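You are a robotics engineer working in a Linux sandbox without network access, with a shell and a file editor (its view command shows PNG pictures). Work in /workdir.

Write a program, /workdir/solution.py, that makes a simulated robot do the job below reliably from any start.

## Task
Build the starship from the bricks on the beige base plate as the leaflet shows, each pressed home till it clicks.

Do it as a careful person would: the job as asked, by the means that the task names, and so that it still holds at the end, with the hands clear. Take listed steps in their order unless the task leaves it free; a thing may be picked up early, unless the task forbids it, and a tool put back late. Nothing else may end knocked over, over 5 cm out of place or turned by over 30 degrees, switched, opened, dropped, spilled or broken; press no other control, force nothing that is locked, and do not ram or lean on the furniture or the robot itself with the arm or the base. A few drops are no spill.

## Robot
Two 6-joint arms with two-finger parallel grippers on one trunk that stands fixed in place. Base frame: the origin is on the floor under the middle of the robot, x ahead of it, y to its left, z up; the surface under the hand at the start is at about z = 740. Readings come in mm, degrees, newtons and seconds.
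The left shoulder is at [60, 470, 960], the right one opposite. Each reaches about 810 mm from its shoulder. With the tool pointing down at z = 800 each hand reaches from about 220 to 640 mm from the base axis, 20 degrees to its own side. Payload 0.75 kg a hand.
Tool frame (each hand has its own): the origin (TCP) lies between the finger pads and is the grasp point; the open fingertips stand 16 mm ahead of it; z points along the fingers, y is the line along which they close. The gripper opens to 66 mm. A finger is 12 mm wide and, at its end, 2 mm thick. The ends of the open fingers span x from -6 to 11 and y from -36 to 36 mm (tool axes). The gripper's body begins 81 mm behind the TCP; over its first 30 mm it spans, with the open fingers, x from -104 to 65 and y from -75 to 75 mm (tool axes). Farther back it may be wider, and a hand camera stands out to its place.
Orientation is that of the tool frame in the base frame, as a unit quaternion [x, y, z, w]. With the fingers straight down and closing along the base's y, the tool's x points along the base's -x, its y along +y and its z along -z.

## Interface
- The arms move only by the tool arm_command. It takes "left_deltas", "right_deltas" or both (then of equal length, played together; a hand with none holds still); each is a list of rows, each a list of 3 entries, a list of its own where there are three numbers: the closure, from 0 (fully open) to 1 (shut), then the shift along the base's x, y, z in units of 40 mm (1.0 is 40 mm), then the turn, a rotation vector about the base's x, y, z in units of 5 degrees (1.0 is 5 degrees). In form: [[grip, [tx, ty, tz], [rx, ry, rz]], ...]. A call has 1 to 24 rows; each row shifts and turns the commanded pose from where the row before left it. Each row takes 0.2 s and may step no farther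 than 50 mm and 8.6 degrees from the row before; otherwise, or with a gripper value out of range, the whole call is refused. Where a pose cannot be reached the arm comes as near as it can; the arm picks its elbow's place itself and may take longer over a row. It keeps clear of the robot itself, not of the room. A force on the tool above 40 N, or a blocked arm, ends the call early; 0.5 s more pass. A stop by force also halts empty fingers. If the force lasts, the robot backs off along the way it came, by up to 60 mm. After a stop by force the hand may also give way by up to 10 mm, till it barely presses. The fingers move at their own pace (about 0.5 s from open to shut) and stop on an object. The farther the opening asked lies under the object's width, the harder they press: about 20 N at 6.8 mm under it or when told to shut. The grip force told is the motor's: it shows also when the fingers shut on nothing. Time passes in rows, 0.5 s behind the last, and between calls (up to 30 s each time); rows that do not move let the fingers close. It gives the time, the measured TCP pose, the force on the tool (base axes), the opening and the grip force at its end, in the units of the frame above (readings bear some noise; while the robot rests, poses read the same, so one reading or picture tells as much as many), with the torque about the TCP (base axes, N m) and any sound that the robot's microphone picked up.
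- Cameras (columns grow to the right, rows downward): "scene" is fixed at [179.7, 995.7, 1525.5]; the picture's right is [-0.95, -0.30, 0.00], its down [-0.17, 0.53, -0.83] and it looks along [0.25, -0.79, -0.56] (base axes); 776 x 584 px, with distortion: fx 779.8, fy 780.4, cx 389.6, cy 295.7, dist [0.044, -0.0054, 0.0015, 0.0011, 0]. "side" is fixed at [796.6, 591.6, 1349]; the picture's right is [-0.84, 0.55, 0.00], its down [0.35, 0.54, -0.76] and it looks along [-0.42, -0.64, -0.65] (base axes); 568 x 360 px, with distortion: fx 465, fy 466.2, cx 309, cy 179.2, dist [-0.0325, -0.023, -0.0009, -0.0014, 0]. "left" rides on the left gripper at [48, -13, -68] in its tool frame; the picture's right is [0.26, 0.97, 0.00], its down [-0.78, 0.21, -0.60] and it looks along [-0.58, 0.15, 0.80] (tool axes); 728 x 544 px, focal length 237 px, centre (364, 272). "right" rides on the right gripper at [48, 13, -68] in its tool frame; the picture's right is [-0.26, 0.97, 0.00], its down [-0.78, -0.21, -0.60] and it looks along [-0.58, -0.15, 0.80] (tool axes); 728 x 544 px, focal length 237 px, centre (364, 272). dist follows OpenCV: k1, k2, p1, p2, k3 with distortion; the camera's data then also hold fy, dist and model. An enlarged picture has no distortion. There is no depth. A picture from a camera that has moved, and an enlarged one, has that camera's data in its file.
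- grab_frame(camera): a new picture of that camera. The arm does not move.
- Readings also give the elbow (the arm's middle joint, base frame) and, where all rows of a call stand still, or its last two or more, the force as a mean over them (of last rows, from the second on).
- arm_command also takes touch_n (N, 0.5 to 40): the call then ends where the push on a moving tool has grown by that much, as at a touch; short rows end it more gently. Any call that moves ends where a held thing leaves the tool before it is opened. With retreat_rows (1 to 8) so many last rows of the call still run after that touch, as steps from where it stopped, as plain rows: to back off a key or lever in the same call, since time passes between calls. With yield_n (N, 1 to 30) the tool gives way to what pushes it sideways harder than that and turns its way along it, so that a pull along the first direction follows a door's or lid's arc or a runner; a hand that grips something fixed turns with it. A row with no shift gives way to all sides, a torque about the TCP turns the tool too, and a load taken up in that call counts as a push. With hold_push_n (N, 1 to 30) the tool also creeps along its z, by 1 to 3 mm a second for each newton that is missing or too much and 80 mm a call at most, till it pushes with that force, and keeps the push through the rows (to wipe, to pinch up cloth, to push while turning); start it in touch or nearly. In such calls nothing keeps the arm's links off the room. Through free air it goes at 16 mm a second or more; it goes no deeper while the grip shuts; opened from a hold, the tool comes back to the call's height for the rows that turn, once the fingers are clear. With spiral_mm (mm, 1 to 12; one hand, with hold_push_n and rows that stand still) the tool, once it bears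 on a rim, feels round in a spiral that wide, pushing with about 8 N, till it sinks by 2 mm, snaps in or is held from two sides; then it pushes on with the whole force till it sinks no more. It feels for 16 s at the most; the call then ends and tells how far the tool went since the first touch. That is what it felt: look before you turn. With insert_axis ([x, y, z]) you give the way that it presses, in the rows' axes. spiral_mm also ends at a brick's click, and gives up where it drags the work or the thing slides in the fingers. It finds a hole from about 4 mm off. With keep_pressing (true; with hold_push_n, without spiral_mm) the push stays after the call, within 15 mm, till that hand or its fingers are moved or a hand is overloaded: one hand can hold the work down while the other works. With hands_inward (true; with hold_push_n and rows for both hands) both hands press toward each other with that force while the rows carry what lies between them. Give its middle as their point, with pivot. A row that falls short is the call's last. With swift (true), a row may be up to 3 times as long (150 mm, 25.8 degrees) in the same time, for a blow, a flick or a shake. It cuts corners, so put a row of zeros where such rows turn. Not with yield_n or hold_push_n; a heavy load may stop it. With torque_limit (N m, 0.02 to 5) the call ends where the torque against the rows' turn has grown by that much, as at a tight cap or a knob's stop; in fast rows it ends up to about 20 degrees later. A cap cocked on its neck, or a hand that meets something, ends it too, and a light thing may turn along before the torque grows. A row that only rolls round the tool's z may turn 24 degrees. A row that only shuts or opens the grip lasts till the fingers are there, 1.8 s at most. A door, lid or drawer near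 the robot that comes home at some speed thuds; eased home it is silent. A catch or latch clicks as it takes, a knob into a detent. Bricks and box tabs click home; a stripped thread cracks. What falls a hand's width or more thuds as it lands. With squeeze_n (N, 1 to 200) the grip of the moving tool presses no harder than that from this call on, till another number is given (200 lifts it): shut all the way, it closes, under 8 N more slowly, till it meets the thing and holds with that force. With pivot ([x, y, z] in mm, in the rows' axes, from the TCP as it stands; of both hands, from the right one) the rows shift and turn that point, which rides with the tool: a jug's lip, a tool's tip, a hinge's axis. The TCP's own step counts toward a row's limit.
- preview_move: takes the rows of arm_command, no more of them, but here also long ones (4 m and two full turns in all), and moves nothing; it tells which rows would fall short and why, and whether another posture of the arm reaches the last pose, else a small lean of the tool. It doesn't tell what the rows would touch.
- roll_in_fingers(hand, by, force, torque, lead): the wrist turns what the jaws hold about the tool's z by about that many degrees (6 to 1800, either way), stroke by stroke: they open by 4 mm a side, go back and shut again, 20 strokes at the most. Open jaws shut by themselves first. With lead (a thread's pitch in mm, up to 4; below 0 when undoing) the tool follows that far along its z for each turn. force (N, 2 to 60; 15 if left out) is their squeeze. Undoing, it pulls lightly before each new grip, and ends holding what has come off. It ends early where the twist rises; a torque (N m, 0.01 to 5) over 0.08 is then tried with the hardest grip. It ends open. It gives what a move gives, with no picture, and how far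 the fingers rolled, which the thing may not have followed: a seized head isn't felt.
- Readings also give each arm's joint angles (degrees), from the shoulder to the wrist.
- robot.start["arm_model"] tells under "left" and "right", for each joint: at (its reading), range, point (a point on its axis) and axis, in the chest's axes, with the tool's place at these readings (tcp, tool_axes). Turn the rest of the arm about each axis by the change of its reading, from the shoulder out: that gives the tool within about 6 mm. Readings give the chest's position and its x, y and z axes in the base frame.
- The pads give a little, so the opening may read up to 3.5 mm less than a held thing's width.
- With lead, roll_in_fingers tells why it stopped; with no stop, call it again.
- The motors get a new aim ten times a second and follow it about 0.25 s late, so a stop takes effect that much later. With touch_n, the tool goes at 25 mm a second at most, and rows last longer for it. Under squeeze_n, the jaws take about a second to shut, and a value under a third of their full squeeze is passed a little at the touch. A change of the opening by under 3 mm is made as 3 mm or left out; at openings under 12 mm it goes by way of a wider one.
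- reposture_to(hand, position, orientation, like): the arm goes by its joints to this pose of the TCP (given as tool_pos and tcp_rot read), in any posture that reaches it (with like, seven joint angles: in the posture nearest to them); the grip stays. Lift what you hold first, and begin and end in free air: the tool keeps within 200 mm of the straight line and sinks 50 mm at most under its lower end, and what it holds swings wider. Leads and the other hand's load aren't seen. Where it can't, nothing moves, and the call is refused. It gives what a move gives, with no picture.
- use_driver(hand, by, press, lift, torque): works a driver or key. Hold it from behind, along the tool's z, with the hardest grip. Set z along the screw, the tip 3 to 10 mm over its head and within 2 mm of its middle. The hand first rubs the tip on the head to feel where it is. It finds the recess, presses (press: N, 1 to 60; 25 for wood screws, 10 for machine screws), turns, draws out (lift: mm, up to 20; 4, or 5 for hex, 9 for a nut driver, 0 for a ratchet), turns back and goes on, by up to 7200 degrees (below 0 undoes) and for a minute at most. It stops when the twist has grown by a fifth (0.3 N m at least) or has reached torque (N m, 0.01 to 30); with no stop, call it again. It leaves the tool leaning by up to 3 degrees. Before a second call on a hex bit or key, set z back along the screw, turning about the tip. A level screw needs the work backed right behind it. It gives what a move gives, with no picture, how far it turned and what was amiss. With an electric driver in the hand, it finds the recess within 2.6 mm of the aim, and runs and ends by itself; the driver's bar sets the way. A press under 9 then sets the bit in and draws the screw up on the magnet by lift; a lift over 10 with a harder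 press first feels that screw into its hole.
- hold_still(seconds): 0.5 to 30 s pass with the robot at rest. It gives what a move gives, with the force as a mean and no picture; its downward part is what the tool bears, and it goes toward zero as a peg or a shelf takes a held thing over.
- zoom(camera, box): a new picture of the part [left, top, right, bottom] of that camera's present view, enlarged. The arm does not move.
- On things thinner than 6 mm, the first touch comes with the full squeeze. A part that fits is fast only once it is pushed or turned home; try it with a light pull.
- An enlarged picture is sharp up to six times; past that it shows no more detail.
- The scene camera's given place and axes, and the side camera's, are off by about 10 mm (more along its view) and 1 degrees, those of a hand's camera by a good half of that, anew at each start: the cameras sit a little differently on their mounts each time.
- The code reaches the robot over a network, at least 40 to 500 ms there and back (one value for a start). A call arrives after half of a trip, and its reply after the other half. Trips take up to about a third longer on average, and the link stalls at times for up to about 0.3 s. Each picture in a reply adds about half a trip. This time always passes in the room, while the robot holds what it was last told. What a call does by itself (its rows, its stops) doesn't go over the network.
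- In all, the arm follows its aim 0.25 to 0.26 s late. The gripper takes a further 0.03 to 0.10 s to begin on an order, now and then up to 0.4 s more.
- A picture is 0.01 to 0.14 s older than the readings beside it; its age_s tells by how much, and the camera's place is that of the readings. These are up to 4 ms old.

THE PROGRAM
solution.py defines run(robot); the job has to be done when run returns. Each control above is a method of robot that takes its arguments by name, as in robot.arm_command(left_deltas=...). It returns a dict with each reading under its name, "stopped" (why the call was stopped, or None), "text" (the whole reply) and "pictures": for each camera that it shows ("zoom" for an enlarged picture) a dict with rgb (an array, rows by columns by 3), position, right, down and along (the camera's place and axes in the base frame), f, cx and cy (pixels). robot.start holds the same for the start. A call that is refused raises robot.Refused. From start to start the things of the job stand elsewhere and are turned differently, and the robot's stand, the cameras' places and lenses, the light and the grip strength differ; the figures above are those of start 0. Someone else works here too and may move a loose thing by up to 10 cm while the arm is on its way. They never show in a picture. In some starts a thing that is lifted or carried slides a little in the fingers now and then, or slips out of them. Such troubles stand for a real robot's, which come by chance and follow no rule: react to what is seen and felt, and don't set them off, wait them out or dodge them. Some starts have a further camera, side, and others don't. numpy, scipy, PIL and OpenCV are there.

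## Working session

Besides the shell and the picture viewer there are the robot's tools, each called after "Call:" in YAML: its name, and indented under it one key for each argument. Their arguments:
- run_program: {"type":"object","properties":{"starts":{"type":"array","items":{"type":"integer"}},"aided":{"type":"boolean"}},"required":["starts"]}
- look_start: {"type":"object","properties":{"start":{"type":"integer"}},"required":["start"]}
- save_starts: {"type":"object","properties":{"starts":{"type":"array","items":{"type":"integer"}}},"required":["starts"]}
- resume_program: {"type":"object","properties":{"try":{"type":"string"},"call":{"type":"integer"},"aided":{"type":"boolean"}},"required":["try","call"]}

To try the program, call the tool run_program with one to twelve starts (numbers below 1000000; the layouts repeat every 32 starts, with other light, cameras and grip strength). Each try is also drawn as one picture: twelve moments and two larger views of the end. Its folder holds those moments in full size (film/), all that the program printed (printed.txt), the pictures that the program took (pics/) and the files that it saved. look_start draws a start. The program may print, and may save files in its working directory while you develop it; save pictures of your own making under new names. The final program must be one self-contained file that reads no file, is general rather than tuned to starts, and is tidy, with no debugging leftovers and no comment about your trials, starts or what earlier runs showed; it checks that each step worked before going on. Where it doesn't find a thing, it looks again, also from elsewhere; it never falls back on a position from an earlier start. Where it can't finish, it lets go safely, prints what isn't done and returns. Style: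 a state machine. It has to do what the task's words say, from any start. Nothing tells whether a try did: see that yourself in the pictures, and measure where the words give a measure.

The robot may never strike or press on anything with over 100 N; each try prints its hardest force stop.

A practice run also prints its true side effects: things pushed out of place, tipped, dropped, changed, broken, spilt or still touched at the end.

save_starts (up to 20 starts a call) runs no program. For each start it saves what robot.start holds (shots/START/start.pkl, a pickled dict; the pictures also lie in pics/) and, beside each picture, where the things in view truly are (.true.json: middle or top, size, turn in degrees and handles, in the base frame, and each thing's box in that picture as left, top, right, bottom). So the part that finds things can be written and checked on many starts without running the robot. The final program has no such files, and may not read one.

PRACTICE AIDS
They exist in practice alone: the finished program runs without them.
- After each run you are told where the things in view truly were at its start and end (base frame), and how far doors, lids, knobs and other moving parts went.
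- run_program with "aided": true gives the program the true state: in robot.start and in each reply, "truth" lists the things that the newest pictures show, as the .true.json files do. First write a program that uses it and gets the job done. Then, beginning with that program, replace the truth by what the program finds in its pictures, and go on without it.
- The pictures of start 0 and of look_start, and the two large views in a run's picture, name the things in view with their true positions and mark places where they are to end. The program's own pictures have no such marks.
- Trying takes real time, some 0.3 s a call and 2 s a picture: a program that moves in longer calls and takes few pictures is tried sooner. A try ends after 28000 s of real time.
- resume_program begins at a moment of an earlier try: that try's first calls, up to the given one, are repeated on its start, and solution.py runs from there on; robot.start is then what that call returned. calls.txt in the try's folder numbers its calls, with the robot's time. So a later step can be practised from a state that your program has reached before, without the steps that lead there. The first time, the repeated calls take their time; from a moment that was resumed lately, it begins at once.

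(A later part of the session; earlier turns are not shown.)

```bash
cd /workdir; ls; wc -l src/*.py dev/*.py; cat build.sh; cat src/a_base.py src/d_arm.py
```

```text
__pycache__
build.sh
dev
leaflet.png
pics
runs
shots
solution.py
src
start0
truth.py
    91 src/a_base.py
   149 src/b_shapes.py
   249 src/c_picture.py
   362 src/d_arm.py
   226 src/e_finding.py
   343 src/f_chart.py
   218 src/g_plan.py
   527 src/h_build.py
    14 dev/an7.py
    13 dev/an7b.py
     9 dev/an7c.py
     8 dev/an7d.py
    16 dev/an8.py
     8 dev/an9.py
    43 dev/base0.py
    42 dev/coll.py
   102 dev/common1.py
    15 dev/data.py
    10 dev/dry.py
    33 dev/env.py
    11 dev/err1.py
    26 dev/err2.py
   149 dev/exp1.py
    16 dev/exp10.py
    87 dev/exp11.py
    28 dev/exp12.py
    72 dev/exp13.py
    81 dev/exp14.py
    24 dev/exp2.py
    67 dev/exp3.py
    11 dev/exp4.py
    17 dev/exp5.py
    78 dev/exp6.py
    30 dev/exp7.py
    22 dev/exp8.py
    46 dev/exp9.py
    61 dev/fing1.py
    24 dev/g1.py
    19 dev/id2.py
    16 dev/ident.py
    12 dev/k1.py
    28 dev/kin0.py
    14 dev/mont.py
    40 dev/p1.py
     5 dev/p2.py
    37 dev/plate1.py
     1 dev/pre.py
    11 dev/quick.py
    30 dev/s1.py
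    21 dev/s2.py
    28 dev/s3.py
    22 dev/s4.py
    17 dev/s5.py
    20 dev/see.py
     5 dev/short.py
    18 dev/t1.py
    14 dev/timing.py
   105 dev/trace.py
    13 dev/truth.py
     7 dev/v1.py
    17 dev/v2.py
     5 dev/v3.py
    12 dev/v4.py
  3845 total
#!/bin/bash
# usage: build.sh [dev files appended after src]
cd /workdir; cat src/*.py "$@" > solution.py; python3 -m py_compile solution.py && wc -l solution.py
import functools
import itertools
from collections import Counter
from dataclasses import dataclass, field

import cv2
import numpy as np
from scipy.optimize import least_squares
from scipy.spatial import ConvexHull
from scipy.spatial.transform import Rotation

# ---------------------------------------------------------------------------
# Poses (4 x 4 matrices, mm) and angles (degrees)
# ---------------------------------------------------------------------------

X, Y, Z = np.eye(3)


def unit(v):
    v = np.asarray(v, float)
    return v / np.maximum(np.linalg.norm(v, axis=-1, keepdims=True), 1e-9)


def dot(a, b):
    return (a * b).sum(-1)


def turn(vector):
    """Rotation matrix of a rotation vector in degrees."""
    return cv2.Rodrigues(np.radians(np.asarray(vector, float)))[0]


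def turn_of(rotation):
    """Rotation vector, in degrees, of a rotation matrix."""
    return Rotation.from_matrix(rotation).as_rotvec(degrees=True)


def pose(rotation=None, place=(0, 0, 0)):
    result = np.eye(4)
    if rotation is not None:
        result[:3, :3] = rotation
    result[:3, 3] = place
    return result


def inverse(p):
    return pose(p[:3, :3].T, -p[:3, :3].T @ p[:3, 3])


def apply(p, points):
    return np.asarray(points, float) @ p[:3, :3].T + p[:3, 3]


def nudged(p, step):
    """The pose shifted by step[:3] and turned about its own origin by step[3:], in the outer axes."""
    return pose(turn(step[3:]) @ p[:3, :3], p[:3, 3] + step[:3])


def shifted(p, shift):
    return pose(p[:3, :3], p[:3, 3] + shift)


def difference(a, b):
    """The step that nudges pose b onto pose a."""
    return np.r_[a[:3, 3] - b[:3, 3], turn_of(a[:3, :3] @ b[:3, :3].T)]


def heading_of(v):
    return np.degrees(np.arctan2(v[1], v[0]))


def angle_between(a, b):
    return np.degrees(np.arccos(np.clip(unit(a) @ unit(b), -1, 1)))


def wrap(angle):
    return (angle + 180) % 360 - 180


def turn_onto(a, b):
    """The smallest rotation that takes direction a to direction b."""
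    axis = np.cross(a, b)
    if np.linalg.norm(axis) < 1e-9:
        axis = np.cross(a, X if abs(unit(a)[0]) < 0.9 else Y)
    return turn(unit(axis) * angle_between(a, b))


def tool_rotation(heading, tilt=0.0):
    """Fingers down and tilted toward the heading, closing across it."""
    return turn(Z * heading) @ turn(-Y * tilt) @ np.diag([-1.0, 1.0, -1.0])


# ---------------------------------------------------------------------------
# The arms
# ---------------------------------------------------------------------------

FULL_OPENING = 66.0
TIP = 16.0                  # the fingers end this far ahead of the TCP
TIP_X = (-2.17, 7.82)       # and span this part of the tool's x
TIPS = np.array([sum(TIP_X) / 2, 0, TIP])
MAX_STRETCH = 590.0         # from shoulder to wrist
STIFFNESS = np.array([1.6, 4.6, 4.0, 0.6, 1.5, 0.5])        # of each joint, N m a degree
JITTER = np.array([0.09, 0.17, 0.22, 0.13, 0.22, 0.2])      # degrees by which a joint that moves misses
DRIFT = np.array([0.03, 0.02, 0.1, 0.07, 0.15, 0.1])        # and by which one that should stand moves


def finger_corners(opening, side, length=38.0):
    """The wedge at the end of one finger, in the tool frame: four corners at the tip, then four farther back."""
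    return np.array([(x, side * (opening / 2 + y), TIP - back)
                     for back in (0.0, length)
                     for x in (TIP_X[0] - 0.358 * back, TIP_X[1] + 0.195 * back)
                     for y in (0.099 * back, 1.61 + 0.45 * back)])


def finger_outline(opening, side):
    """A finger with those of its edges that the hand camera sees."""
    corners = finger_corners(opening, side)
    finger = Solid(corners)
    finger.rows = []
    for a, b, part in ((0, 2, 1.0), (2, 3, 1.0), (0, 4, 1.0), (3, 7, 1.0), (2, 6, 0.6)):
        finger.add_line(corners[a], corners[a] + part * (corners[b] - corners[a]), X, X)
    finger.gather()
    return finger


def hand_points():
    """Points on the underside of the shut hand, in the tool frame, and which way each moves as it opens."""
    rows = []
    for side, back in itertools.product((-1, 1), (0, 2, 4, 6.5, 9, 12, 16, 21, 27, 34, 42, 52, 65, 80)):
        corners = finger_corners(0.0, side, back)[4:]
        rows += [(*point, side) for point in np.linspace(corners[:2], corners[2:], 5).reshape(-1, 3)]
    body = itertools.product(np.linspace(-104, 65, 7), np.linspace(-75, 75, 7), [-81])
    camera = itertools.product([66], np.linspace(-38, 38, 7), [-55])
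    spur = itertools.product([-135], np.linspace(-30, 30, 5), [-100, -140])
    rows += [(*point, 0) for point in (*body, *camera, *spur)]
    return np.array(rows)[:, :3], np.array(rows)[:, 3]


HAND, HAND_OPENS = hand_points()


def excess(value, free, limit):
    """A cost that is 0 up to 'free', grows to 1 at the limit, and is endless beyond it."""
    share = np.maximum((value - free) / (limit - free), 0)
    return np.where(share > 1, np.inf, share ** 2)


class Dropped(Exception):
    """The fingers have lost what they held."""


class Chain:
    """The kinematics of one arm."""
    MOVING = [0, 1, 3, 4, 5, 6]

    def __init__(self, start, side):
        model, chest = start["arm_model"][side], pose(np.transpose(start["chest axes"]), start["chest position"])
        self.rest, self.range = (np.array(model[key])[self.MOVING] for key in ("at", "range"))
        self.points = apply(chest, model["point"])[self.MOVING]
        self.axes = unit(np.array(model["axis"])[self.MOVING] @ chest[:3, :3].T)
        self.home = chest @ pose(Rotation.from_matrix(np.transpose(model["tool_axes"])).as_matrix(), model["tcp"])
        self.shoulder = self.points[1]
        self.wrist = apply(inverse(self.home), self.points[4])
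        self.upper, self.fore = np.linalg.norm(self.points[[2, 4]] - self.points[[1, 2]], axis=1)
        self.home_bends = self.bends(self.home)[0]
        self.senses = np.sign([self.bends(self.tool(self.rest + step))[0] - self.home_bends for step in np.eye(6)]).diagonal()

    def forward(self, joints):
        """The tool's pose, and its step (mm, degrees) for a degree of each joint."""
        moved, axes, points = np.eye(4), [], []
        for axis, point, angle in zip(self.axes, self.points, joints - self.rest):
            axes.append(moved[:3, :3] @ axis)
            points.append(apply(moved, point))
            rotation = turn(axis * angle)
            moved = moved @ pose(rotation, point - rotation @ point)
        tool = moved @ self.home
        return tool, np.c_[np.radians(np.cross(axes, tool[:3, 3] - points)), axes].T

    def tool(self, joints):
        return self.forward(joints)[0]

    def solve(self, target, seed=None):
        """Joint angles for a pose of the tool."""
        joints = self.joints_of(self.bends(target)[0]) if seed is None else np.array(seed, float)
        for _ in range(30):
            tool, rates = self.forward(joints)
            error = difference(target, tool)
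            if np.abs(error).max() < 1e-3:
                break
            step = np.linalg.solve(rates.T @ rates + 1e-4 * np.eye(6), rates.T @ error)
            joints += step * min(1.0, 15 / np.abs(step).max())
        return joints

    def joints_of(self, bends):
        return self.rest + self.senses * (bends - self.home_bends)

    def bends(self, tools):
        """For poses of the tool: the six angles of the arm's posture, and the distance from shoulder to wrist."""
        reach = tools[..., :3, :3] @ self.wrist + tools[..., :3, 3] - self.shoulder
        stretch, out, left = np.linalg.norm(reach, axis=-1), unit(reach), unit(np.cross(Z, reach))
        at_shoulder, at_wrist = (np.arccos(((a * a + stretch ** 2 - b * b) / (2 * a * stretch)).clip(-1, 0.99))
                                 for a, b in ((self.upper, self.fore), (self.fore, self.upper)))
        forearm = np.cos(at_wrist)[..., None] * out - np.sin(at_wrist)[..., None] * np.cross(out, left)
        hinge = unit(np.cross(forearm, tools[..., :3, 2]))
        angles = (np.arctan2(out[..., 1], out[..., 0]), np.arcsin(out[..., 2]) + at_shoulder, at_shoulder + at_wrist,
                  np.arctan2(dot(hinge, np.cross(forearm, left)), dot(hinge, left)),
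                  np.arccos(dot(forearm, tools[..., :3, 2]).clip(-1, 1)),
                  np.arctan2(dot(hinge, tools[..., :3, 0]), dot(hinge, tools[..., :3, 1])))
        return np.degrees(np.stack(angles, -1)), stretch

    def strain(self, tools):
        """For poses of the tool: how awkward each is for the arm; endless where it is out of reach."""
        angles, stretch = self.bends(tools)
        twist, bend, roll = np.abs(np.moveaxis(angles[..., 3:], -1, 0))
        beyond = (np.abs(self.joints_of(angles) - self.range.mean(1)) - np.ptp(self.range, axis=1) / 2).max(-1)
        return (2.5 * excess(stretch, 550, MAX_STRETCH) + 4 * excess(-stretch, -330, -190) + 4 * excess(beyond, -20, -6)
                + 4 * excess(twist, 25, 105) + 4 * excess(-bend, -35, -15) + 3 * excess(roll, 30, 150))

    def bearing(self, point):
        return heading_of(point[:2] - self.shoulder[:2])


class Slack:
    """How far each joint trails its aim: a sag, and a band of friction to either side of it."""
    PRIOR = np.array([[0, -1.1, -0.6, 0, 0, 0], [0.1, 0.85, 0.35, 0.15, 0.2, 0.15]]).T

    def __init__(self):
        self.state = self.PRIOR.copy()
        self.spread = np.array([np.diag([s * s, 0.1 * s * s]) for s in self.state[:, 1]])

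    def lead(self, directions):
        return self.state[:, 0] + self.state[:, 1] * directions

    def learn(self, directions, trail, travel):
        """Takes in how far the joints trail after they were asked to go in these directions."""
        self.spread[:, 0, 0] += self.PRIOR[:, 1] ** 2 * min(0.002 + 0.003 * travel, 0.2)
        for k in np.flatnonzero(directions):
            row = np.array([1.0, directions[k]])
            gain = self.spread[k] @ row / (row @ self.spread[k] @ row + JITTER[k] ** 2)
            self.state[k] += gain * np.clip(trail[k] - row @ self.state[k], -0.7, 0.7)
            self.spread[k] -= np.outer(gain, row @ self.spread[k])
        self.state[:, 1] = self.state[:, 1].clip(0.3 * self.PRIOR[:, 1], 2 * self.PRIOR[:, 1])


def camera_pose(data):
    axes = np.transpose([data["right"], data["down"], data["along"]])
    return pose(Rotation.from_matrix(axes).as_matrix(), data["position"])


class Arm:
    """One arm with its hand and camera. Poses are true ones: the readings, corrected by the calibration."""

    def __init__(self, robot, side):
        self.robot, self.side = robot, side
        self.sign = 1 if side == "left" else -1
        self.chain, self.slack = Chain(robot.start, side), Slack()
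        self.offsets, self.grip, self.clicks, self.loaded = np.zeros(6), 0.0, 0, False
        self.note(robot.start)
        self.aim = self.joints.copy()
        lens = robot.start["pictures"][side]
        self.told_mount = inverse(self.chain.tool(self.joints)) @ camera_pose(lens)
        self.mount = self.told_mount.copy()
        self.lens = Picture(lens["rgb"], lens["f"], (lens["cx"], lens["cy"]), None)

    def note(self, reply):
        """Takes over the readings of a reply."""
        self.reply = reply
        joints = np.array(self.reading("joint angles"))[Chain.MOVING]
        tool, rates = self.chain.forward(joints)
        told = pose(Rotation.from_quat(self.reading("tcp_rot")).as_matrix(), self.reading("tool_pos"))
        self.joints = joints + np.linalg.solve(rates.T @ rates + np.eye(6), rates.T @ difference(told, tool))
        self.opening = self.reading("grip_width")
        self.clicks += "click" in str(reply.get("heard"))

    def reading(self, name):
        return self.reply[f"{self.side}_{name}"]

    @property
    def tool(self):
        return self.chain.tool(self.joints + self.offsets)

    def joints_for(self, target, seed=None):
        return self.chain.solve(target, None if seed is None else seed + self.offsets) - self.offsets

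    def set_opening(self, opening):
        self.grip = float(np.clip(1 - opening / FULL_OPENING, 0, 1))

    def send(self, steps, **options):
        """Plays steps (mm, degrees) as rows. Tells whether all of them ran."""
        rows = [[self.grip, (step[:3] / 40).tolist(), (step[3:] / 5).tolist()] for step in np.array(steps, float)]
        for first in range(0, len(rows), 24):
            self.note(self.robot.arm_command(**{f"{self.side}_deltas": rows[first:first + 24]}, **options))
            if self.reply["stopped"]:
                self.aim = self.joints + self.slack.lead(0)
            if self.loaded and self.opening < 5:
                self.loaded = False
                raise Dropped
            if self.reply["stopped"]:
                return False
        return True

    def play(self, aims, pause=0, **options):
        """Leads the joints' aims through these angles, one row each."""
        tools = [self.chain.tool(aim) for aim in (self.aim, *aims)]
        steps = []
        for a, b in zip(tools, tools[1:]):
            step = difference(b, a)
            count = int(max(np.linalg.norm(step[:3]) / 48, np.linalg.norm(step[3:]) / 8.4)) + 1
            steps += [step / count] * count
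        self.aim = aims[-1]
        return self.send(steps + [np.zeros(6)] * pause, **options)

    def follow(self, path, learn=True, pause=2, **options):
        """Takes the joints along a path, with each aim leading by its joint's slack."""
        start = self.joints
        directions = np.sign(np.diff([start, *path], axis=0).round(2))
        done = self.play(path + self.slack.lead(directions), pause, **options)
        if done and learn:
            self.slack.learn(directions[-1], self.aim - self.joints, np.abs(self.joints - start)[1:5].sum())
        return done

    def glide(self, target, **options):
        return self.glide_through([target], **options)

    def glide_through(self, targets, stride=20.0, **options):
        """Goes straight from one target to the next."""
        path = [self.joints]
        for start, target in zip([self.tool, *targets], targets):
            step = difference(target, start)
            count = int(max(np.linalg.norm(step[:3]) / stride, np.linalg.norm(step[3:]) / 6)) + 1
            for k in range(1, count + 1):
                path.append(self.joints_for(nudged(start, step * k / count), path[-1]))
        return self.follow(np.array(path[1:]), **options)

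    def travel(self, target, ceiling, load=(), clearance=20.0):
        """Goes to the target up and over what lies between; ceiling gives the height of that at some places."""
        start, last = self.tool, self.joints_for(target)
        step = difference(target, start)
        count = int(max(np.linalg.norm(step[:3]) / (28 if self.loaded else 40), np.abs(last - self.joints).max() / 7)) + 2
        points, path = np.vstack([HAND, *load]), []
        heights = np.linspace(*(apply(end, TIPS)[2] for end in (start, target)), count + 1)
        for joints, height in zip(np.linspace(self.joints, last, count + 1), heights):
            tool = self.chain.tool(joints + self.offsets)
            at = apply(tool, points)
            lift = max(height - apply(tool, TIPS)[2], (ceiling(at) + clearance - at[:, 2]).max())
            path.append(self.joints_for(shifted(tool, Z * lift), joints))
        return self.follow(np.array([path[0], *path, path[-1], last]))

    def rates_at(self, point):
        """The step of a point of the tool (given in the tool frame) for a degree of each joint."""
        tool, rates = self.chain.forward(self.joints + self.offsets)
        rates[:3] += np.radians(np.cross(rates[3:].T, tool[:3, :3] @ point)).T
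        return rates

    def miss(self, target, point):
        """The step that is left for that point to the target."""
        return difference(target @ pose(None, point), self.tool @ pose(None, point))

    def trim(self, target, point, tolerances, **options):
        """One small correction, by those joints whose move gains more than their jitter costs."""
        rates, error = self.rates_at(point) / np.c_[tolerances], self.miss(target, point) / tolerances
        best = np.inf, None
        for chosen in itertools.product((False, True), repeat=6):
            used = rates * chosen
            change = np.linalg.solve(used.T @ used + 0.05 * np.eye(6), used.T @ error)
            cost = np.square(error - used @ change).sum() + np.square(rates * np.where(chosen, JITTER, DRIFT)).sum()
            if any(chosen) and cost < best[0]:
                best = cost, change
        return self.follow(np.array([self.joints + best[1]]), pause=1, **options)

    def settle(self, target, point, tolerances, rounds=8, **options):
        """Corrects the pose till the point is within the tolerances (mm and degrees, base axes)."""
        for _ in range(rounds):
            if np.linalg.norm(self.miss(target, point) / tolerances) < 1:
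                return True
            if not self.trim(target, point, tolerances, **options):
                break
        return np.linalg.norm(self.miss(target, point) / tolerances) < 1

    def push(self, force, point, shift=(0, 0, 0), rows=1, pause=2):
        """Sets the aims so that the point, after this shift, bears on what it touches with the force (N)."""
        rates = self.rates_at(point)
        torques = np.degrees(rates[:3].T @ force) / 1000
        aim = self.joints + np.linalg.solve(rates, np.r_[shift, 0, 0, 0]) + self.slack.lead(0) + torques / STIFFNESS
        return self.play(np.linspace(self.aim, aim, rows + 1)[1:], pause)

    def wiggle(self, point, shift, yaw, swing):
        """Twists to and fro about the upright through the point, while that takes a shift and a yaw."""
        start, aims = self.chain.tool(self.aim) @ pose(None, point), [self.aim]
        for row, angle in enumerate([0.8, 1, -0.6, -1] * 5 + [0.3, 0], 1):
            step = np.r_[shift, 0, 0, yaw] * min(1, row / 8) + np.r_[np.zeros(5), swing * angle]
            aims.append(self.chain.solve(nudged(start, step) @ pose(None, -point), aims[-1]))
        return self.play(np.array(aims[1:]))

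    def swing(self, target):
        """Goes to the target by the joints, through free air."""
        joints = self.joints_for(target)
        aim = joints + self.slack.lead(np.sign(joints - self.joints))
        self.slack.learn(np.zeros(6), None, np.abs(joints - self.joints)[1:5].sum())
        tool = self.chain.tool(aim)
        try:
            self.note(self.robot.reposture_to(
                hand=self.side, position=tool[:3, 3].tolist(),
                orientation=Rotation.from_matrix(tool[:3, :3]).as_quat().tolist(), like=np.insert(aim, 2, 0.0).tolist()))
            self.aim = aim
        except self.robot.Refused:
            self.glide(target)

    def move_fingers(self, opening, **options):
        self.set_opening(opening)
        return self.send([np.zeros(6)] * 2, **options)

    def look(self, points):
        """An enlarged picture of the part of the hand camera's view that holds the points."""
        self.lens.camera = self.tool @ self.mount
        size = self.lens.size
        pixels = self.lens.project(points).clip(0, size)
        part = np.clip((np.ptp(pixels, axis=0) / size).max(), 1 / 6, 1)
        corner = np.clip((pixels.min(0) + pixels.max(0) - part * size) / 2, 0, size * (1 - part))
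        return self.zoom([*corner, *(corner + part * size)])

    def zoom(self, box):
        reply = self.robot.zoom(camera=self.side, box=[int(b) for b in box])
        data = reply["pictures"]["zoom"]
        self.clicks += "click" in str(reply.get("heard"))
        self.joints = self.chain.solve(camera_pose(data) @ inverse(self.told_mount), self.joints)
        picture = Picture(brightened(data["rgb"]), data["f"], (data["cx"] - 0.5, data["cy"] - 0.5), self.tool @ self.mount)
        return picture.without([apply(self.tool, finger_corners(self.opening, side, 65.0)) for side in (-1, 1)], 0.5)

    def fingers(self, margin=0.5):
        """The fingers, as things that block the view."""
        return [(Solid(finger_corners(self.opening, side, 45.0), spacing=99), self.tool, margin) for side in (-1, 1)]

    def calibrate_camera(self):
        """Finds the camera's true place on the hand from a picture of the fingers. Tells whether it did."""
        self.move_fingers(48.0)
        picture = self.look(apply(self.tool, box_corners((-15, -42, -8), (25, 42, 30))))
        picture = Picture(picture.rgb, picture.focal, picture.centre, self.told_mount)
        parts = [(finger_outline(self.opening, side), np.eye(4)) for side in (-1, 1)]
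        points, tangents, weights, _, _ = visible_edges(picture, parts, np.eye(4))
        near_tip = points[:, 2] > 0
        maps, guesses = EdgeMaps(picture, 5, 150), []
        middle, sight = np.array([3.0, 0, 10]), unit([3.0, 0, 10] - picture.eye)
        for depth in np.arange(-21, 22, 3.0):
            score, shift = maps.best_shift(points[near_tip] + depth * sight, tangents[near_tip], weights[near_tip])
            sideways = picture.camera[:3, :2] @ shift / picture.scale_at(middle + depth * sight)
            guesses.append((score, pose(None, depth * sight + sideways)))
        guesses.sort(key=lambda guess: -guess[0])
        fit = max((fit_pose(picture, parts, guess, [8] * 3 + [0.6] * 3, [2.5, 2, 1.5, 1, 0.7, 0.5, 0.4],
                            prior=np.eye(4)) for _, guess in guesses[:4]), key=lambda fit: fit.score)
        if fit.share > 0.7:
            self.mount = inverse(fit.pose) @ self.told_mount
        return fit.share > 0.7
```

```bash
cd /workdir; cat src/h_build.py
```

```text
# ---------------------------------------------------------------------------
# The state machine
# ---------------------------------------------------------------------------

TIME_LIMIT = 6000.0
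CELLS = [np.array([x, y, BOARD_Z]) for y, xs in ((-450, (320, 480, 640)), (-150, (640, 480, 320)),
                                                 (150, (320, 480, 640)), (450, (640, 480, 320))) for x in xs]
BOTTOM = -Z * HEIGHT / 2
ENGAGED = 1.0               # how high a brick stands on its studs once they have entered it


def around(point, half_x, half_y):
    return point + box_corners((-half_x, -half_y, 0), (half_x, half_y, 0))


def backed_off(tool, distance):
    """The tool raised square to the line along which its fingers close."""
    return shifted(tool, distance * unit(Z - tool[:3, 1] * tool[2, 1]))


@dataclass
class Seat:
    """How a brick stands to its place on the plate."""
    height: float
    riding: np.ndarray      # its offset, if it rides on the studs
    misfit: float           # its offset, if they have entered it
    yaw: float
    tilt: float


class Builder:
    """Each state is a method that returns the next state:

    calibrate_cameras > calibrate_arms > survey > identify > choose > inspect > grasp > weigh, then either
    set_down > choose, or approach > land > rub > press > release > verify (> tamp > verify) > choose.
    What is missing or dropped leads to search > survey; the last part, or the last try, leads to finish.
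    """

    def __init__(self, robot):
        self.robot = robot
        self.arms = [Arm(robot, side) for side in ("left", "right")]
        self.arm, self.scene = self.arms[0], Scene()
        self.planner = Planner(self.scene, self.arms)
        self.tries = Counter()
        self.cells, self.spots, self.last_place = CELLS, [], None
        self.home = self.plan = self.correction = self.held = self.cell = self.seat = self.touched_at = None
        self.clicks = self.landing_height = 0

    def run(self):
        state = self.calibrate_cameras
        while state is not None:
            try:
                state = state()
            except Dropped:
                state = self.dropped
            if state is not None and self.arm.reply["time"] > TIME_LIMIT:
                state = self.finish

    def again(self, name, limit):
        """Counts a try; tells whether it is within the limit."""
        self.tries[name] += 1
        return self.tries[name] <= limit

    # ---- Moving and looking ----

    def travel(self, target):
        load = [apply(self.held, self.plan.brick.shape.extremes)] if self.arm.loaded else []
        return any(self.arm.travel(target, self.scene.ceiling, load, clearance) for clearance in (20.0, 60.0))

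    def park(self):
        target = pose(tool_rotation(0), (300, 400 * self.arm.sign, 980))
        if self.arm.tool[2, 3] < 900:
            self.travel(target)
        self.arm.swing(target)

    def use(self, arm):
        if arm is not self.arm:
            self.park()
            self.arm = arm

    def nearest_arm(self, point):
        return min(self.arms, key=lambda arm: np.linalg.norm(point - arm.chain.shoulder) - 15 * (arm is self.arm))

    def face(self, point, distance, tilt=12, swing=0.0):
        """Takes the hand camera to where it sees a point from this distance, clear of the fingers."""
        arm, tools = self.arm, []
        for angle in range(tilt, 56, 3):
            rotation = tool_rotation(arm.chain.bearing(point) + swing, angle)
            tools.append(pose(rotation, point - rotation @ (distance * turn(-Y * 12) @ Z + arm.mount[:3, 3])))
        if not arm.loaded:
            arm.set_opening(FULL_OPENING)
        self.travel(tools[(arm.chain.strain(np.array(tools)).clip(max=HOPELESS) + 0.3 * np.arange(len(tools))).argmin()])

    def look(self, points):
        """A picture around the points, without the brick in the hand."""
        picture = self.arm.look(points)
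        if self.arm.loaded:
            picture = picture.without([apply(self.arm.tool @ self.held, self.plan.brick.shape.extremes)], 0.5)
        return picture

    def find_plate(self):
        """Looks for the plate near its last place, then farther off. Returns the picture that shows it, or None."""
        scene = self.scene
        for distance, reach, swing in ((210, 25, 0), (330, 110, 0), (330, 110, -35), (330, 110, 35)):
            self.face(scene.plate[:3, 3], distance, swing=swing)
            picture = self.look(around(scene.plate[:3, 3], 70 + reach, 70 + reach))
            fit = search_plate(picture, scene.parts(), levelled(scene.plate), reach)
            if fit.share > 0.5 and fit.outline > 0.5:
                if np.linalg.norm(difference(fit.pose, scene.plate)[:2]) > 30:
                    self.home = levelled(fit.pose)
                scene.plate = fit.pose
                return picture
        return None

    def track(self, picture, guess, wide):
        """Follows the plate in a picture from close by; a wide one shows enough of it to count studs."""
        parts = self.scene.parts()
        fit = track_plate(picture, parts, guess)
        if wide:
            fit = count_studs(picture, parts, fit, guess)
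        if fit.share < 0.55 or (wide and fit.outline < 0.55):
            fit = max(fit, search_plate(picture, parts, guess, 20 if wide else 10), key=lambda f: f.score)
        if fit.share > 0.42:
            self.scene.plate = fit.pose
        return fit.share > 0.42

    def measure_hold(self, picture, guesses):
        """Finds how the brick sits in the fingers."""
        tool, brick = self.arm.tool, self.plan.brick
        steps = [np.zeros(6)] + [sign * step for step in np.diag([2.5, 0, 2.5, 0, 8, 0])[[0, 2, 4]] for sign in (1, -1)]
        fits = []
        for step, guess in itertools.product(steps, guesses):
            fits.append(fit_brick(picture.unmasked(), brick, tool @ nudged(guess, step), self.arm.fingers()))
            if len(guesses) == 1 and fits[0].share > brick.share - 0.06:
                break
        fit = max(fits, key=lambda f: f.score)
        if fit.share > 0.4:
            self.held, brick.share = inverse(tool) @ fit.pose, fit.share
        return fit.share > 0.4

    def measure_seat(self, where, eye):
        """A picture tells depth less well than the rest, so the brick is taken along the line of sight."""
        into = inverse(self.scene.plate @ self.cell)
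        bottom = apply(into @ where, BOTTOM) - BOTTOM
        sight = bottom + BOTTOM - apply(into, eye)
        riding, engaged = ((bottom - sight * (bottom[2] - height) / sight[2]) * (1, 1, 0) for height in (STUD_HEIGHT, ENGAGED))
        angles = turn_of((into @ where)[:3, :3])
        self.seat = Seat(bottom[2], into[:3, :3].T @ riding, np.linalg.norm(engaged), angles[2], np.linalg.norm(angles[:2]))

    def watch(self, wide=False):
        """Measures the held brick against its place on the plate, in one picture."""
        arm, shape, guess = self.arm, self.plan.brick.shape, self.scene.plate
        brick_at = arm.tool @ self.held
        if self.touched_at is not None:
            guess = shifted(guess, (brick_at[:3, 3] - self.touched_at) * (0.5, 0.5, 0))
        near = pose(turn(Z * heading_of(-arm.tool[:3, 0])), apply(guess @ self.cell, BOTTOM))
        region = apply(guess, PLATE_CORNERS) if wide else apply(near, box_corners((-40, -40, 0), (25, 40, 0)))
        picture = arm.look(np.vstack([region, apply(brick_at, 1.2 * shape.corners)]))
        in_hand = self.measure_hold(picture, [self.held])
        brick_at = arm.tool @ self.held
        tracked = self.track(picture.without([apply(brick_at, shape.extremes)], 0.5), guess, wide)
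        self.measure_seat(brick_at, picture.eye)
        self.touched_at = brick_at[:3, 3] if self.seat.height < 3 else None
        return in_hand and tracked

    def over_cell(self, lift, aside=0.0):
        """The tool's pose with the brick so far above the studs, and so far aside from the part that it abuts."""
        shift = aside * self.scene.away_from_neighbour(self.plan.part) + Z * (STUD_HEIGHT + lift)
        return self.scene.plate @ shifted(self.cell, shift) @ inverse(self.held)

    def let_go(self, opening, rise=40.0):
        arm = self.arm
        arm.loaded = False
        arm.move_fingers(min(opening, FULL_OPENING))
        arm.glide(backed_off(arm.tool, rise), stride=10, learn=False)

    def note_brick(self, picture, spot, reach, known=None):
        """Puts the brick that a picture shows near a spot on record, in place of the known one. Returns it or None."""
        scene = self.scene
        brick = scene.identify(picture, spot, reach, known)
        if known in scene.bricks:
            scene.bricks.remove(known)
        if brick is None:
            self.last_place = spot
            return None
        if known is not None:
            brick.moves, brick.failed = known.moves, known.failed
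        seen, brick.pose = brick.pose, scene.rested(brick, picture.eye)
        self.correction = seen[:3, 3] - brick.pose[:3, 3]
        scene.bricks.append(brick)
        return brick

    def note_released(self):
        """Looks where the brick lies that the hand has just let go."""
        brick = self.plan.brick
        brick.moves += 1
        place = brick.pose[:3, 3]
        found = self.note_brick(self.arm.look(around(place, 50, 50)), place, 20, brick)
        return self.choose if found else self.search

    # ---- States: getting to know the robot and the table ----

    def calibrate_cameras(self):
        for self.arm in self.arms:
            self.park()
        for self.arm in self.arms:
            for heading in (0, 40, -40):
                self.arm.swing(pose(tool_rotation(heading, 0.4 * abs(heading)), (300, 400 * self.arm.sign, 980)))
                if self.arm.calibrate_camera():
                    break
        return self.calibrate_arms

    def calibrate_arms(self):
        """Both arms look at the plate from several sides; their joint readings are corrected to agree."""
        if not self.again("calibrate", 4):
            return self.finish
        scene, views, misfits = self.scene, [], []
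        scene.plate, turned = None, 20 * (self.tries["calibrate"] - 1)
        for arm in sorted(self.arms, key=lambda arm: arm is not self.arm):
            self.use(arm)
            arm.set_opening(FULL_OPENING)
            self.travel(pose(tool_rotation((turned - 30) * arm.sign, 10), (430 - 2 * turned, 100 * arm.sign, 1030)))
            spotted = spot_plate(arm.zoom([0, 0, *arm.lens.size]))
            if spotted is not None and scene.plate is not None:
                spotted = max(spotted @ yawed((0, 90, 180, 270)), key=lambda p: p[:3, 0] @ scene.plate[:3, 0])
            scene.plate = scene.plate if spotted is None else spotted
            if scene.plate is None:
                return self.calibrate_arms
            for distance, tilt, swing in ((290, 0, 0), (210, 10, -40), (210, 10, 40), (240, 30, 0), (180, -10, 0)):
                reach = 20 if sum(view[0] is arm for view in views) > 1 else 40
                self.face(scene.plate[:3, 3], distance, tilt, swing)
                picture = arm.look(apply(scene.plate, PLATE_CORNERS * (0.9 + reach / 100)))
                fit = search_plate(picture, scene.parts(), scene.plate, reach)
                if fit.share > 0.5:
                    views.append((arm, arm.joints, inverse(picture.camera) @ fit.pose))
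                    scene.plate, misfits = calibrate_joints(self.arms, views, scene.plate)
        if min(sum(view[0] is arm for view in views) for arm in self.arms) < 3 or np.median(misfits) > 3.5:
            return self.calibrate_arms
        return self.survey

    def survey(self):
        """Charts the table, or a part of it, and marks the spots where something small lies."""
        scene, chart, searches = self.scene, Chart(), self.tries["search"]
        for cell in sorted(self.cells, key=lambda cell: cell[1] * self.arm.sign < 0):
            self.use(self.nearest_arm(cell))
            self.face(cell, 330, 0, -(0.5, 0.0, 1.0)[searches % 3] * self.arm.chain.bearing(cell))
            chart.add(self.arm.look(around(cell, 125, 160)), cell)
        if scene.board is None and not scene.take_over(chart):
            return self.search
        ignored = scene.clutter | chart.filled(apply(scene.plate, PLATE.corners), 8)
        self.spots += [spot for spot in chart.spots(ignored, 0.05 if searches < 2 else 0.02)[:45]
                       if searches > 1 or np.linalg.norm(scene.board_corners - spot, axis=1).min() > 12]
        return self.identify

    def identify(self):
        """Looks closely at each spot that no known brick explains."""
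        scene, searches = self.scene, self.tries["search"]
        distance, span, swing = (160, 60, 30 * (searches % 3 - 1)) if searches else (240, 150, 0)
        while True:
            self.spots = [spot for spot in self.spots if searches == 4 or not scene.explains(spot)]
            if not self.spots:
                return self.choose if self.home is not None else self.lay_out
            first = min(self.spots, key=lambda spot: np.linalg.norm(spot - self.arm.tool[:3, 3])
                        + 1000 * (self.nearest_arm(spot) is not self.arm))
            near = [np.linalg.norm(spot - first) < span for spot in self.spots]
            group = list(itertools.compress(self.spots, near))
            self.spots = [spot for spot, taken in zip(self.spots, near) if not taken]
            self.use(self.nearest_arm(first))
            self.face((np.min(group, axis=0) + np.max(group, axis=0)) / 2, distance, swing=swing)
            for spot in group:
                if searches == 4 or not scene.explains(spot):
                    self.note_brick(self.arm.look(around(spot, 45, 45)), spot, 20)

    def lay_out(self):
        """Chooses which way the ship points on the plate, and where the plate is kept while it is built."""
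        self.scene.plate, self.home = self.planner.lay_out()
        return self.choose

    def search(self):
        """Looks again for what is missing: first near its last place, then everywhere, at last afresh."""
        if not self.again("search", 6):
            return self.finish
        scene, searches, place = self.scene, self.tries["search"], self.last_place
        doubtful = [brick for brick in scene.bricks if searches in (3, 5) or scene.doubts(brick)]
        scene.bricks = [brick for brick in scene.bricks if brick not in doubtful]
        self.spots = [brick.pose[:3, 3] for brick in doubtful] + [place] * (place is not None)
        self.cells = CELLS
        if searches == 1:
            self.cells = [cell for cell in CELLS if place is not None and (np.abs(cell - place)[:2] < (170, 240)).all()]
        self.use(self.nearest_arm(scene.plate[:3, 3]))
        picture = self.find_plate()
        if picture is not None:
            self.spots += scene.strays(picture)
        return self.survey

    # ---- States: taking a brick ----

    def choose(self):
        """Picks the easiest part of the step that is due, unless another brick has to be moved first."""
        scene, self.last_place = self.scene, None
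        left = [part for part in LEAFLET if part not in scene.built]
        if not left or not self.again("choose", 25):
            return self.finish
        options = [(brick, part) for part in left for brick in scene.bricks
                   if part.step == left[0].step and same_kind(brick, part)]
        strays = [brick for brick in scene.bricks if scene.on_plate(brick)]
        if strays:
            options = [option for option in options if strays == [option[0]]] or [(brick, None) for brick in strays]
        plans = [plan for plan in itertools.starmap(self.planner.picking, options) if plan.cost < np.inf]
        if not plans:
            return self.search
        self.plan = min(plans, key=lambda plan: plan.cost + 0.3 * (plan.arm is not self.arm))
        if self.plan.cramped and self.again("clear", 3):
            plans = [self.planner.picking(brick, None) for brick in scene.neighbours(self.plan.brick)]
            self.plan = min([plan for plan in plans if plan.cost < np.inf and not plan.cramped],
                            key=lambda plan: plan.cost, default=self.plan)
        self.tries["inspect"] = 0
        return self.inspect

    def inspect(self):
        """Makes sure of the brick from just above it, and plans the grip anew."""
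        plan, place = self.plan, self.plan.brick.pose[:3, 3]
        self.use(plan.arm)
        self.arm.set_opening(min(max(plan.opening, 44.0), FULL_OPENING))
        self.travel(backed_off(plan.brick.pose @ plan.askew, 32))
        brick = self.note_brick(self.arm.look(around(place, 42, 42)), place, 16, plan.brick)
        if brick is None:
            return self.search
        if not same_kind(brick, plan.brick):
            return self.choose
        self.plan = self.planner.picking(brick, plan.part, self.arm)
        if self.plan.cost == np.inf or self.plan.cramped > plan.cramped:
            return self.choose
        change = difference(brick.pose @ self.plan.askew, plan.brick.pose @ plan.askew)
        if self.plan.arm is self.arm and np.linalg.norm(change[3:]) < 20:
            return self.grasp
        return self.inspect if self.again("inspect", 3) else self.choose

    def grasp(self):
        plan, arm, brick = self.plan, self.arm, self.plan.brick
        seen = shifted(brick.pose, self.correction)
        arm.glide(backed_off(seen @ plan.askew, 28), pause=0)
        arm.move_fingers(min(plan.opening, FULL_OPENING))
        for height in (13.0, 1.0):
            arm.glide(backed_off(seen @ plan.askew, height), stride=5)
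            fit = fit_brick(arm.look(apply(seen, 1.6 * brick.shape.corners)).unmasked(), brick, seen, arm.fingers())
            if fit.share < 0.4:
                return self.missed
            seen = pose(seen[:3, :3], fit.pose[:3, 3])
        arm.settle(seen @ plan.askew, TIPS, np.array([1.5, 1.5, 0.8, 2.5, 2.5, 4]), rounds=5)
        arm.move_fingers(0.0)
        if arm.opening < 7:
            return self.missed
        self.held, self.correction = inverse(plan.held), inverse(arm.tool) @ seen
        self.scene.bricks.remove(brick)
        arm.loaded = True
        return self.weigh

    def missed(self):
        plan = self.plan
        plan.brick.failed.append(plan.brick.pose @ plan.askew)
        self.let_go(plan.opening)
        return self.note_released()

    def weigh(self):
        """Lifts the brick, sees how it sits in the fingers, and decides whether it can be pressed on like that."""
        plan, arm, brick = self.plan, self.arm, self.plan.brick
        taken_at = arm.tool
        arm.glide(shifted(taken_at, Z * 28), stride=7)
        picture = arm.look(apply(arm.tool @ self.held, 1.6 * brick.shape.corners))
        if not self.measure_hold(picture, [self.held, self.correction]):
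            arm.glide(taken_at, stride=7)
            return self.missed
        if plan.part is None:
            return self.set_down
        cost, self.cell = (column[0] for column in self.planner.placing(arm, inverse(self.held)[None], plan.part))
        if cost > SET_DOWN and cost > self.planner.setting_down(arm, brick, self.held, plan.part)[0]:
            return self.set_down
        self.clicks, self.tries["land"], self.tries["press"], self.tries["tamp"] = arm.clicks, 0, 0, 0
        return self.approach

    def set_down(self):
        """Puts the brick on a free spot, turned so that it is easier to take from there."""
        arm, brick = self.arm, self.plan.brick
        target = self.planner.setting_down(arm, brick, self.held, self.plan.part)[1]
        self.travel(shifted(target, Z * 14))
        arm.glide(shifted(target, -Z), stride=4, learn=False)
        brick.pose = arm.tool @ self.held
        self.let_go(arm.opening + 12)
        brick.pose = self.scene.fallen(brick)
        return self.note_released()

    def dropped(self):
        """The brick has left the fingers: it is looked for below them."""
        self.last_place = np.r_[apply(self.arm.tool, self.held[:3, 3])[:2], BOARD_Z + 5]
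        self.let_go(RELEASE_OPENING)
        self.tries["search"] = 0
        return self.search

    # ---- States: pressing it on ----

    def approach(self):
        self.touched_at = None
        if self.again("land", 7):
            self.travel(self.over_cell(35))
            if self.watch(wide=True):
                return self.land
            if self.find_plate() is not None and self.tries["land"] < 3:
                return self.approach
        return self.set_down

    def land(self):
        """Comes down on the studs; beside another part, it comes down clear of it and then moves up to it."""
        arm, self.touched_at = self.arm, None
        if not self.again("land", 7):
            return self.set_down
        if self.seat.height < 8:
            arm.glide(shifted(arm.tool, Z * 12), stride=6, pause=0, learn=False)
        arm.glide(self.over_cell(12, 3.0), stride=8, pause=1)
        if not self.watch():
            return self.approach
        arm.glide_through([self.over_cell(4, 3.0), self.over_cell(1.5, -0.8), self.over_cell(-2.5, -0.8)],
                          stride=3, pause=1, learn=False)
        if not self.watch():
            return self.approach
        self.landing_height, self.tries["rub"] = self.seat.height, 0
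        return self.rub

    def rub(self):
        """Twists the brick to and fro on the studs, under a light load, till they enter it."""
        seat, shape = self.seat, self.plan.brick.shape
        if np.linalg.norm(seat.riding) > 2.4 or seat.height > 5 or seat.tilt > 6 or not self.again("rub", 7):
            return self.land
        toward = -0.3 * self.scene.plate[:3, :3] @ self.scene.away_from_neighbour(self.plan.part)
        shift = toward - seat.riding - 1.5 * Z * (seat.height > 2.4)
        self.arm.wiggle(apply(self.held, BOTTOM), shift, -seat.yaw, min(7 - shape.length / 2, 6))
        if not self.watch():
            return self.approach
        if self.seat.misfit < 0.45 and (seat.misfit < 0.45 or self.seat.height < min(self.landing_height, 1.9) - 0.3):
            return self.press
        return self.rub

    def press(self):
        """Counts the studs once more, then presses harder and harder till the brick clicks or slides in the fingers."""
        arm, held, point = self.arm, self.held, apply(self.held, BOTTOM)
        if not self.watch(wide=True) or self.seat.misfit > 2:
            return self.approach
        slid = False
        for force in (20, 26, 31, 35):
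            arm.push(-Z * force, point)
            if arm.clicks > self.clicks:
                break
            slid = not self.watch() or np.linalg.norm(difference(self.held, held)[:3]) > 1.0
            if slid:
                break
        arm.push(-Z * 3, point)
        if arm.clicks == self.clicks and not slid and self.again("press", 1) and self.watch():
            return self.rub
        return self.release

    def release(self):
        """Lets go; if the plate has wandered and the brick is fast, it first slides the plate back by the brick."""
        arm, scene, shape = self.arm, self.scene, self.plan.brick.shape
        drift = difference(self.home, scene.plate) * (1, 1, 0, 0, 0, 1)
        if arm.clicks > self.clicks and (np.linalg.norm(drift[:2]) > 12 or abs(drift[5]) > 7):
            on_hand = inverse(arm.tool) @ scene.plate
            arm.glide(nudged(scene.plate, drift) @ inverse(on_hand), stride=3, learn=False)
            scene.plate = arm.tool @ on_hand
        self.plan.brick.pose = arm.tool @ self.held
        self.let_go(RELEASE_OPENING + 2 * (shape.form == "round"))
        return self.verify

    def verify(self):
        """A part is done when it has clicked and is seen in its place."""
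        arm, scene, brick = self.arm, self.scene, self.plan.brick
        picture = arm.look(apply(scene.plate, PLATE_CORNERS))
        if not self.track(picture.without([apply(brick.pose, brick.shape.extremes)], 1.0), scene.plate, True):
            picture = self.find_plate()
            if picture is None:
                return self.finish
        fit = fit_brick(picture, brick, scene.plate @ self.cell, [(s, scene.plate @ p, 0.0) for s, p in scene.parts()[1:]])
        self.measure_seat(fit.pose, picture.eye)
        in_place = fit.share > 0.4 and self.seat.misfit < 1.5 and abs(self.seat.yaw) < 6 and self.seat.tilt < 8
        if in_place and arm.clicks > self.clicks:
            scene.built.append(self.plan.part)
            self.tries.clear()
            return self.choose
        if in_place and self.again("tamp", 2):
            return self.tamp
        return self.note_released()

    def tamp(self):
        """Presses on the top of the brick with the fingertips."""
        arm, shape = self.arm, self.plan.brick.shape
        rotation = inverse(self.held)[:3, :3]
        corners = np.array([[x, 0, TIP] for x in TIP_X])
        share = np.clip(0.5 + np.diff(corners @ rotation.T, axis=0)[0, 2] / -3, 0, 1)
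        point = corners[0] + share * (corners[1] - corners[0])
        top = np.r_[shape.studs.mean(0), HEIGHT / 2 + STUD_HEIGHT + ENGAGED]
        target = self.scene.plate @ self.cell @ pose(rotation, top - rotation @ point)
        arm.move_fingers(6.4)
        arm.glide(shifted(target, Z * 6), stride=8)
        arm.settle(shifted(target, Z * 4), point, np.array([1.5, 1.2, 2.5, 3, 3, 5]), rounds=4)
        arm.glide(shifted(target, -Z * 2), stride=3, learn=False)
        for force in (24, 31, 37, 46):
            if not arm.push(-Z * force, point) or arm.clicks > self.clicks:
                break
        arm.push(np.zeros(3), point, Z * 3)
        self.plan.brick.pose = self.scene.plate @ self.cell
        arm.glide(shifted(target, Z * 34), stride=10, learn=False)
        arm.move_fingers(44.0)
        return self.verify

    def finish(self):
        """Puts down what is held, takes the hands away and tells what is not done."""
        if self.arm.loaded:
            self.set_down()
        self.park()
        for part in LEAFLET:
            if part not in self.scene.built:
                print(f"Not done: {part}.")


def run(robot):
    Builder(robot).run()
```

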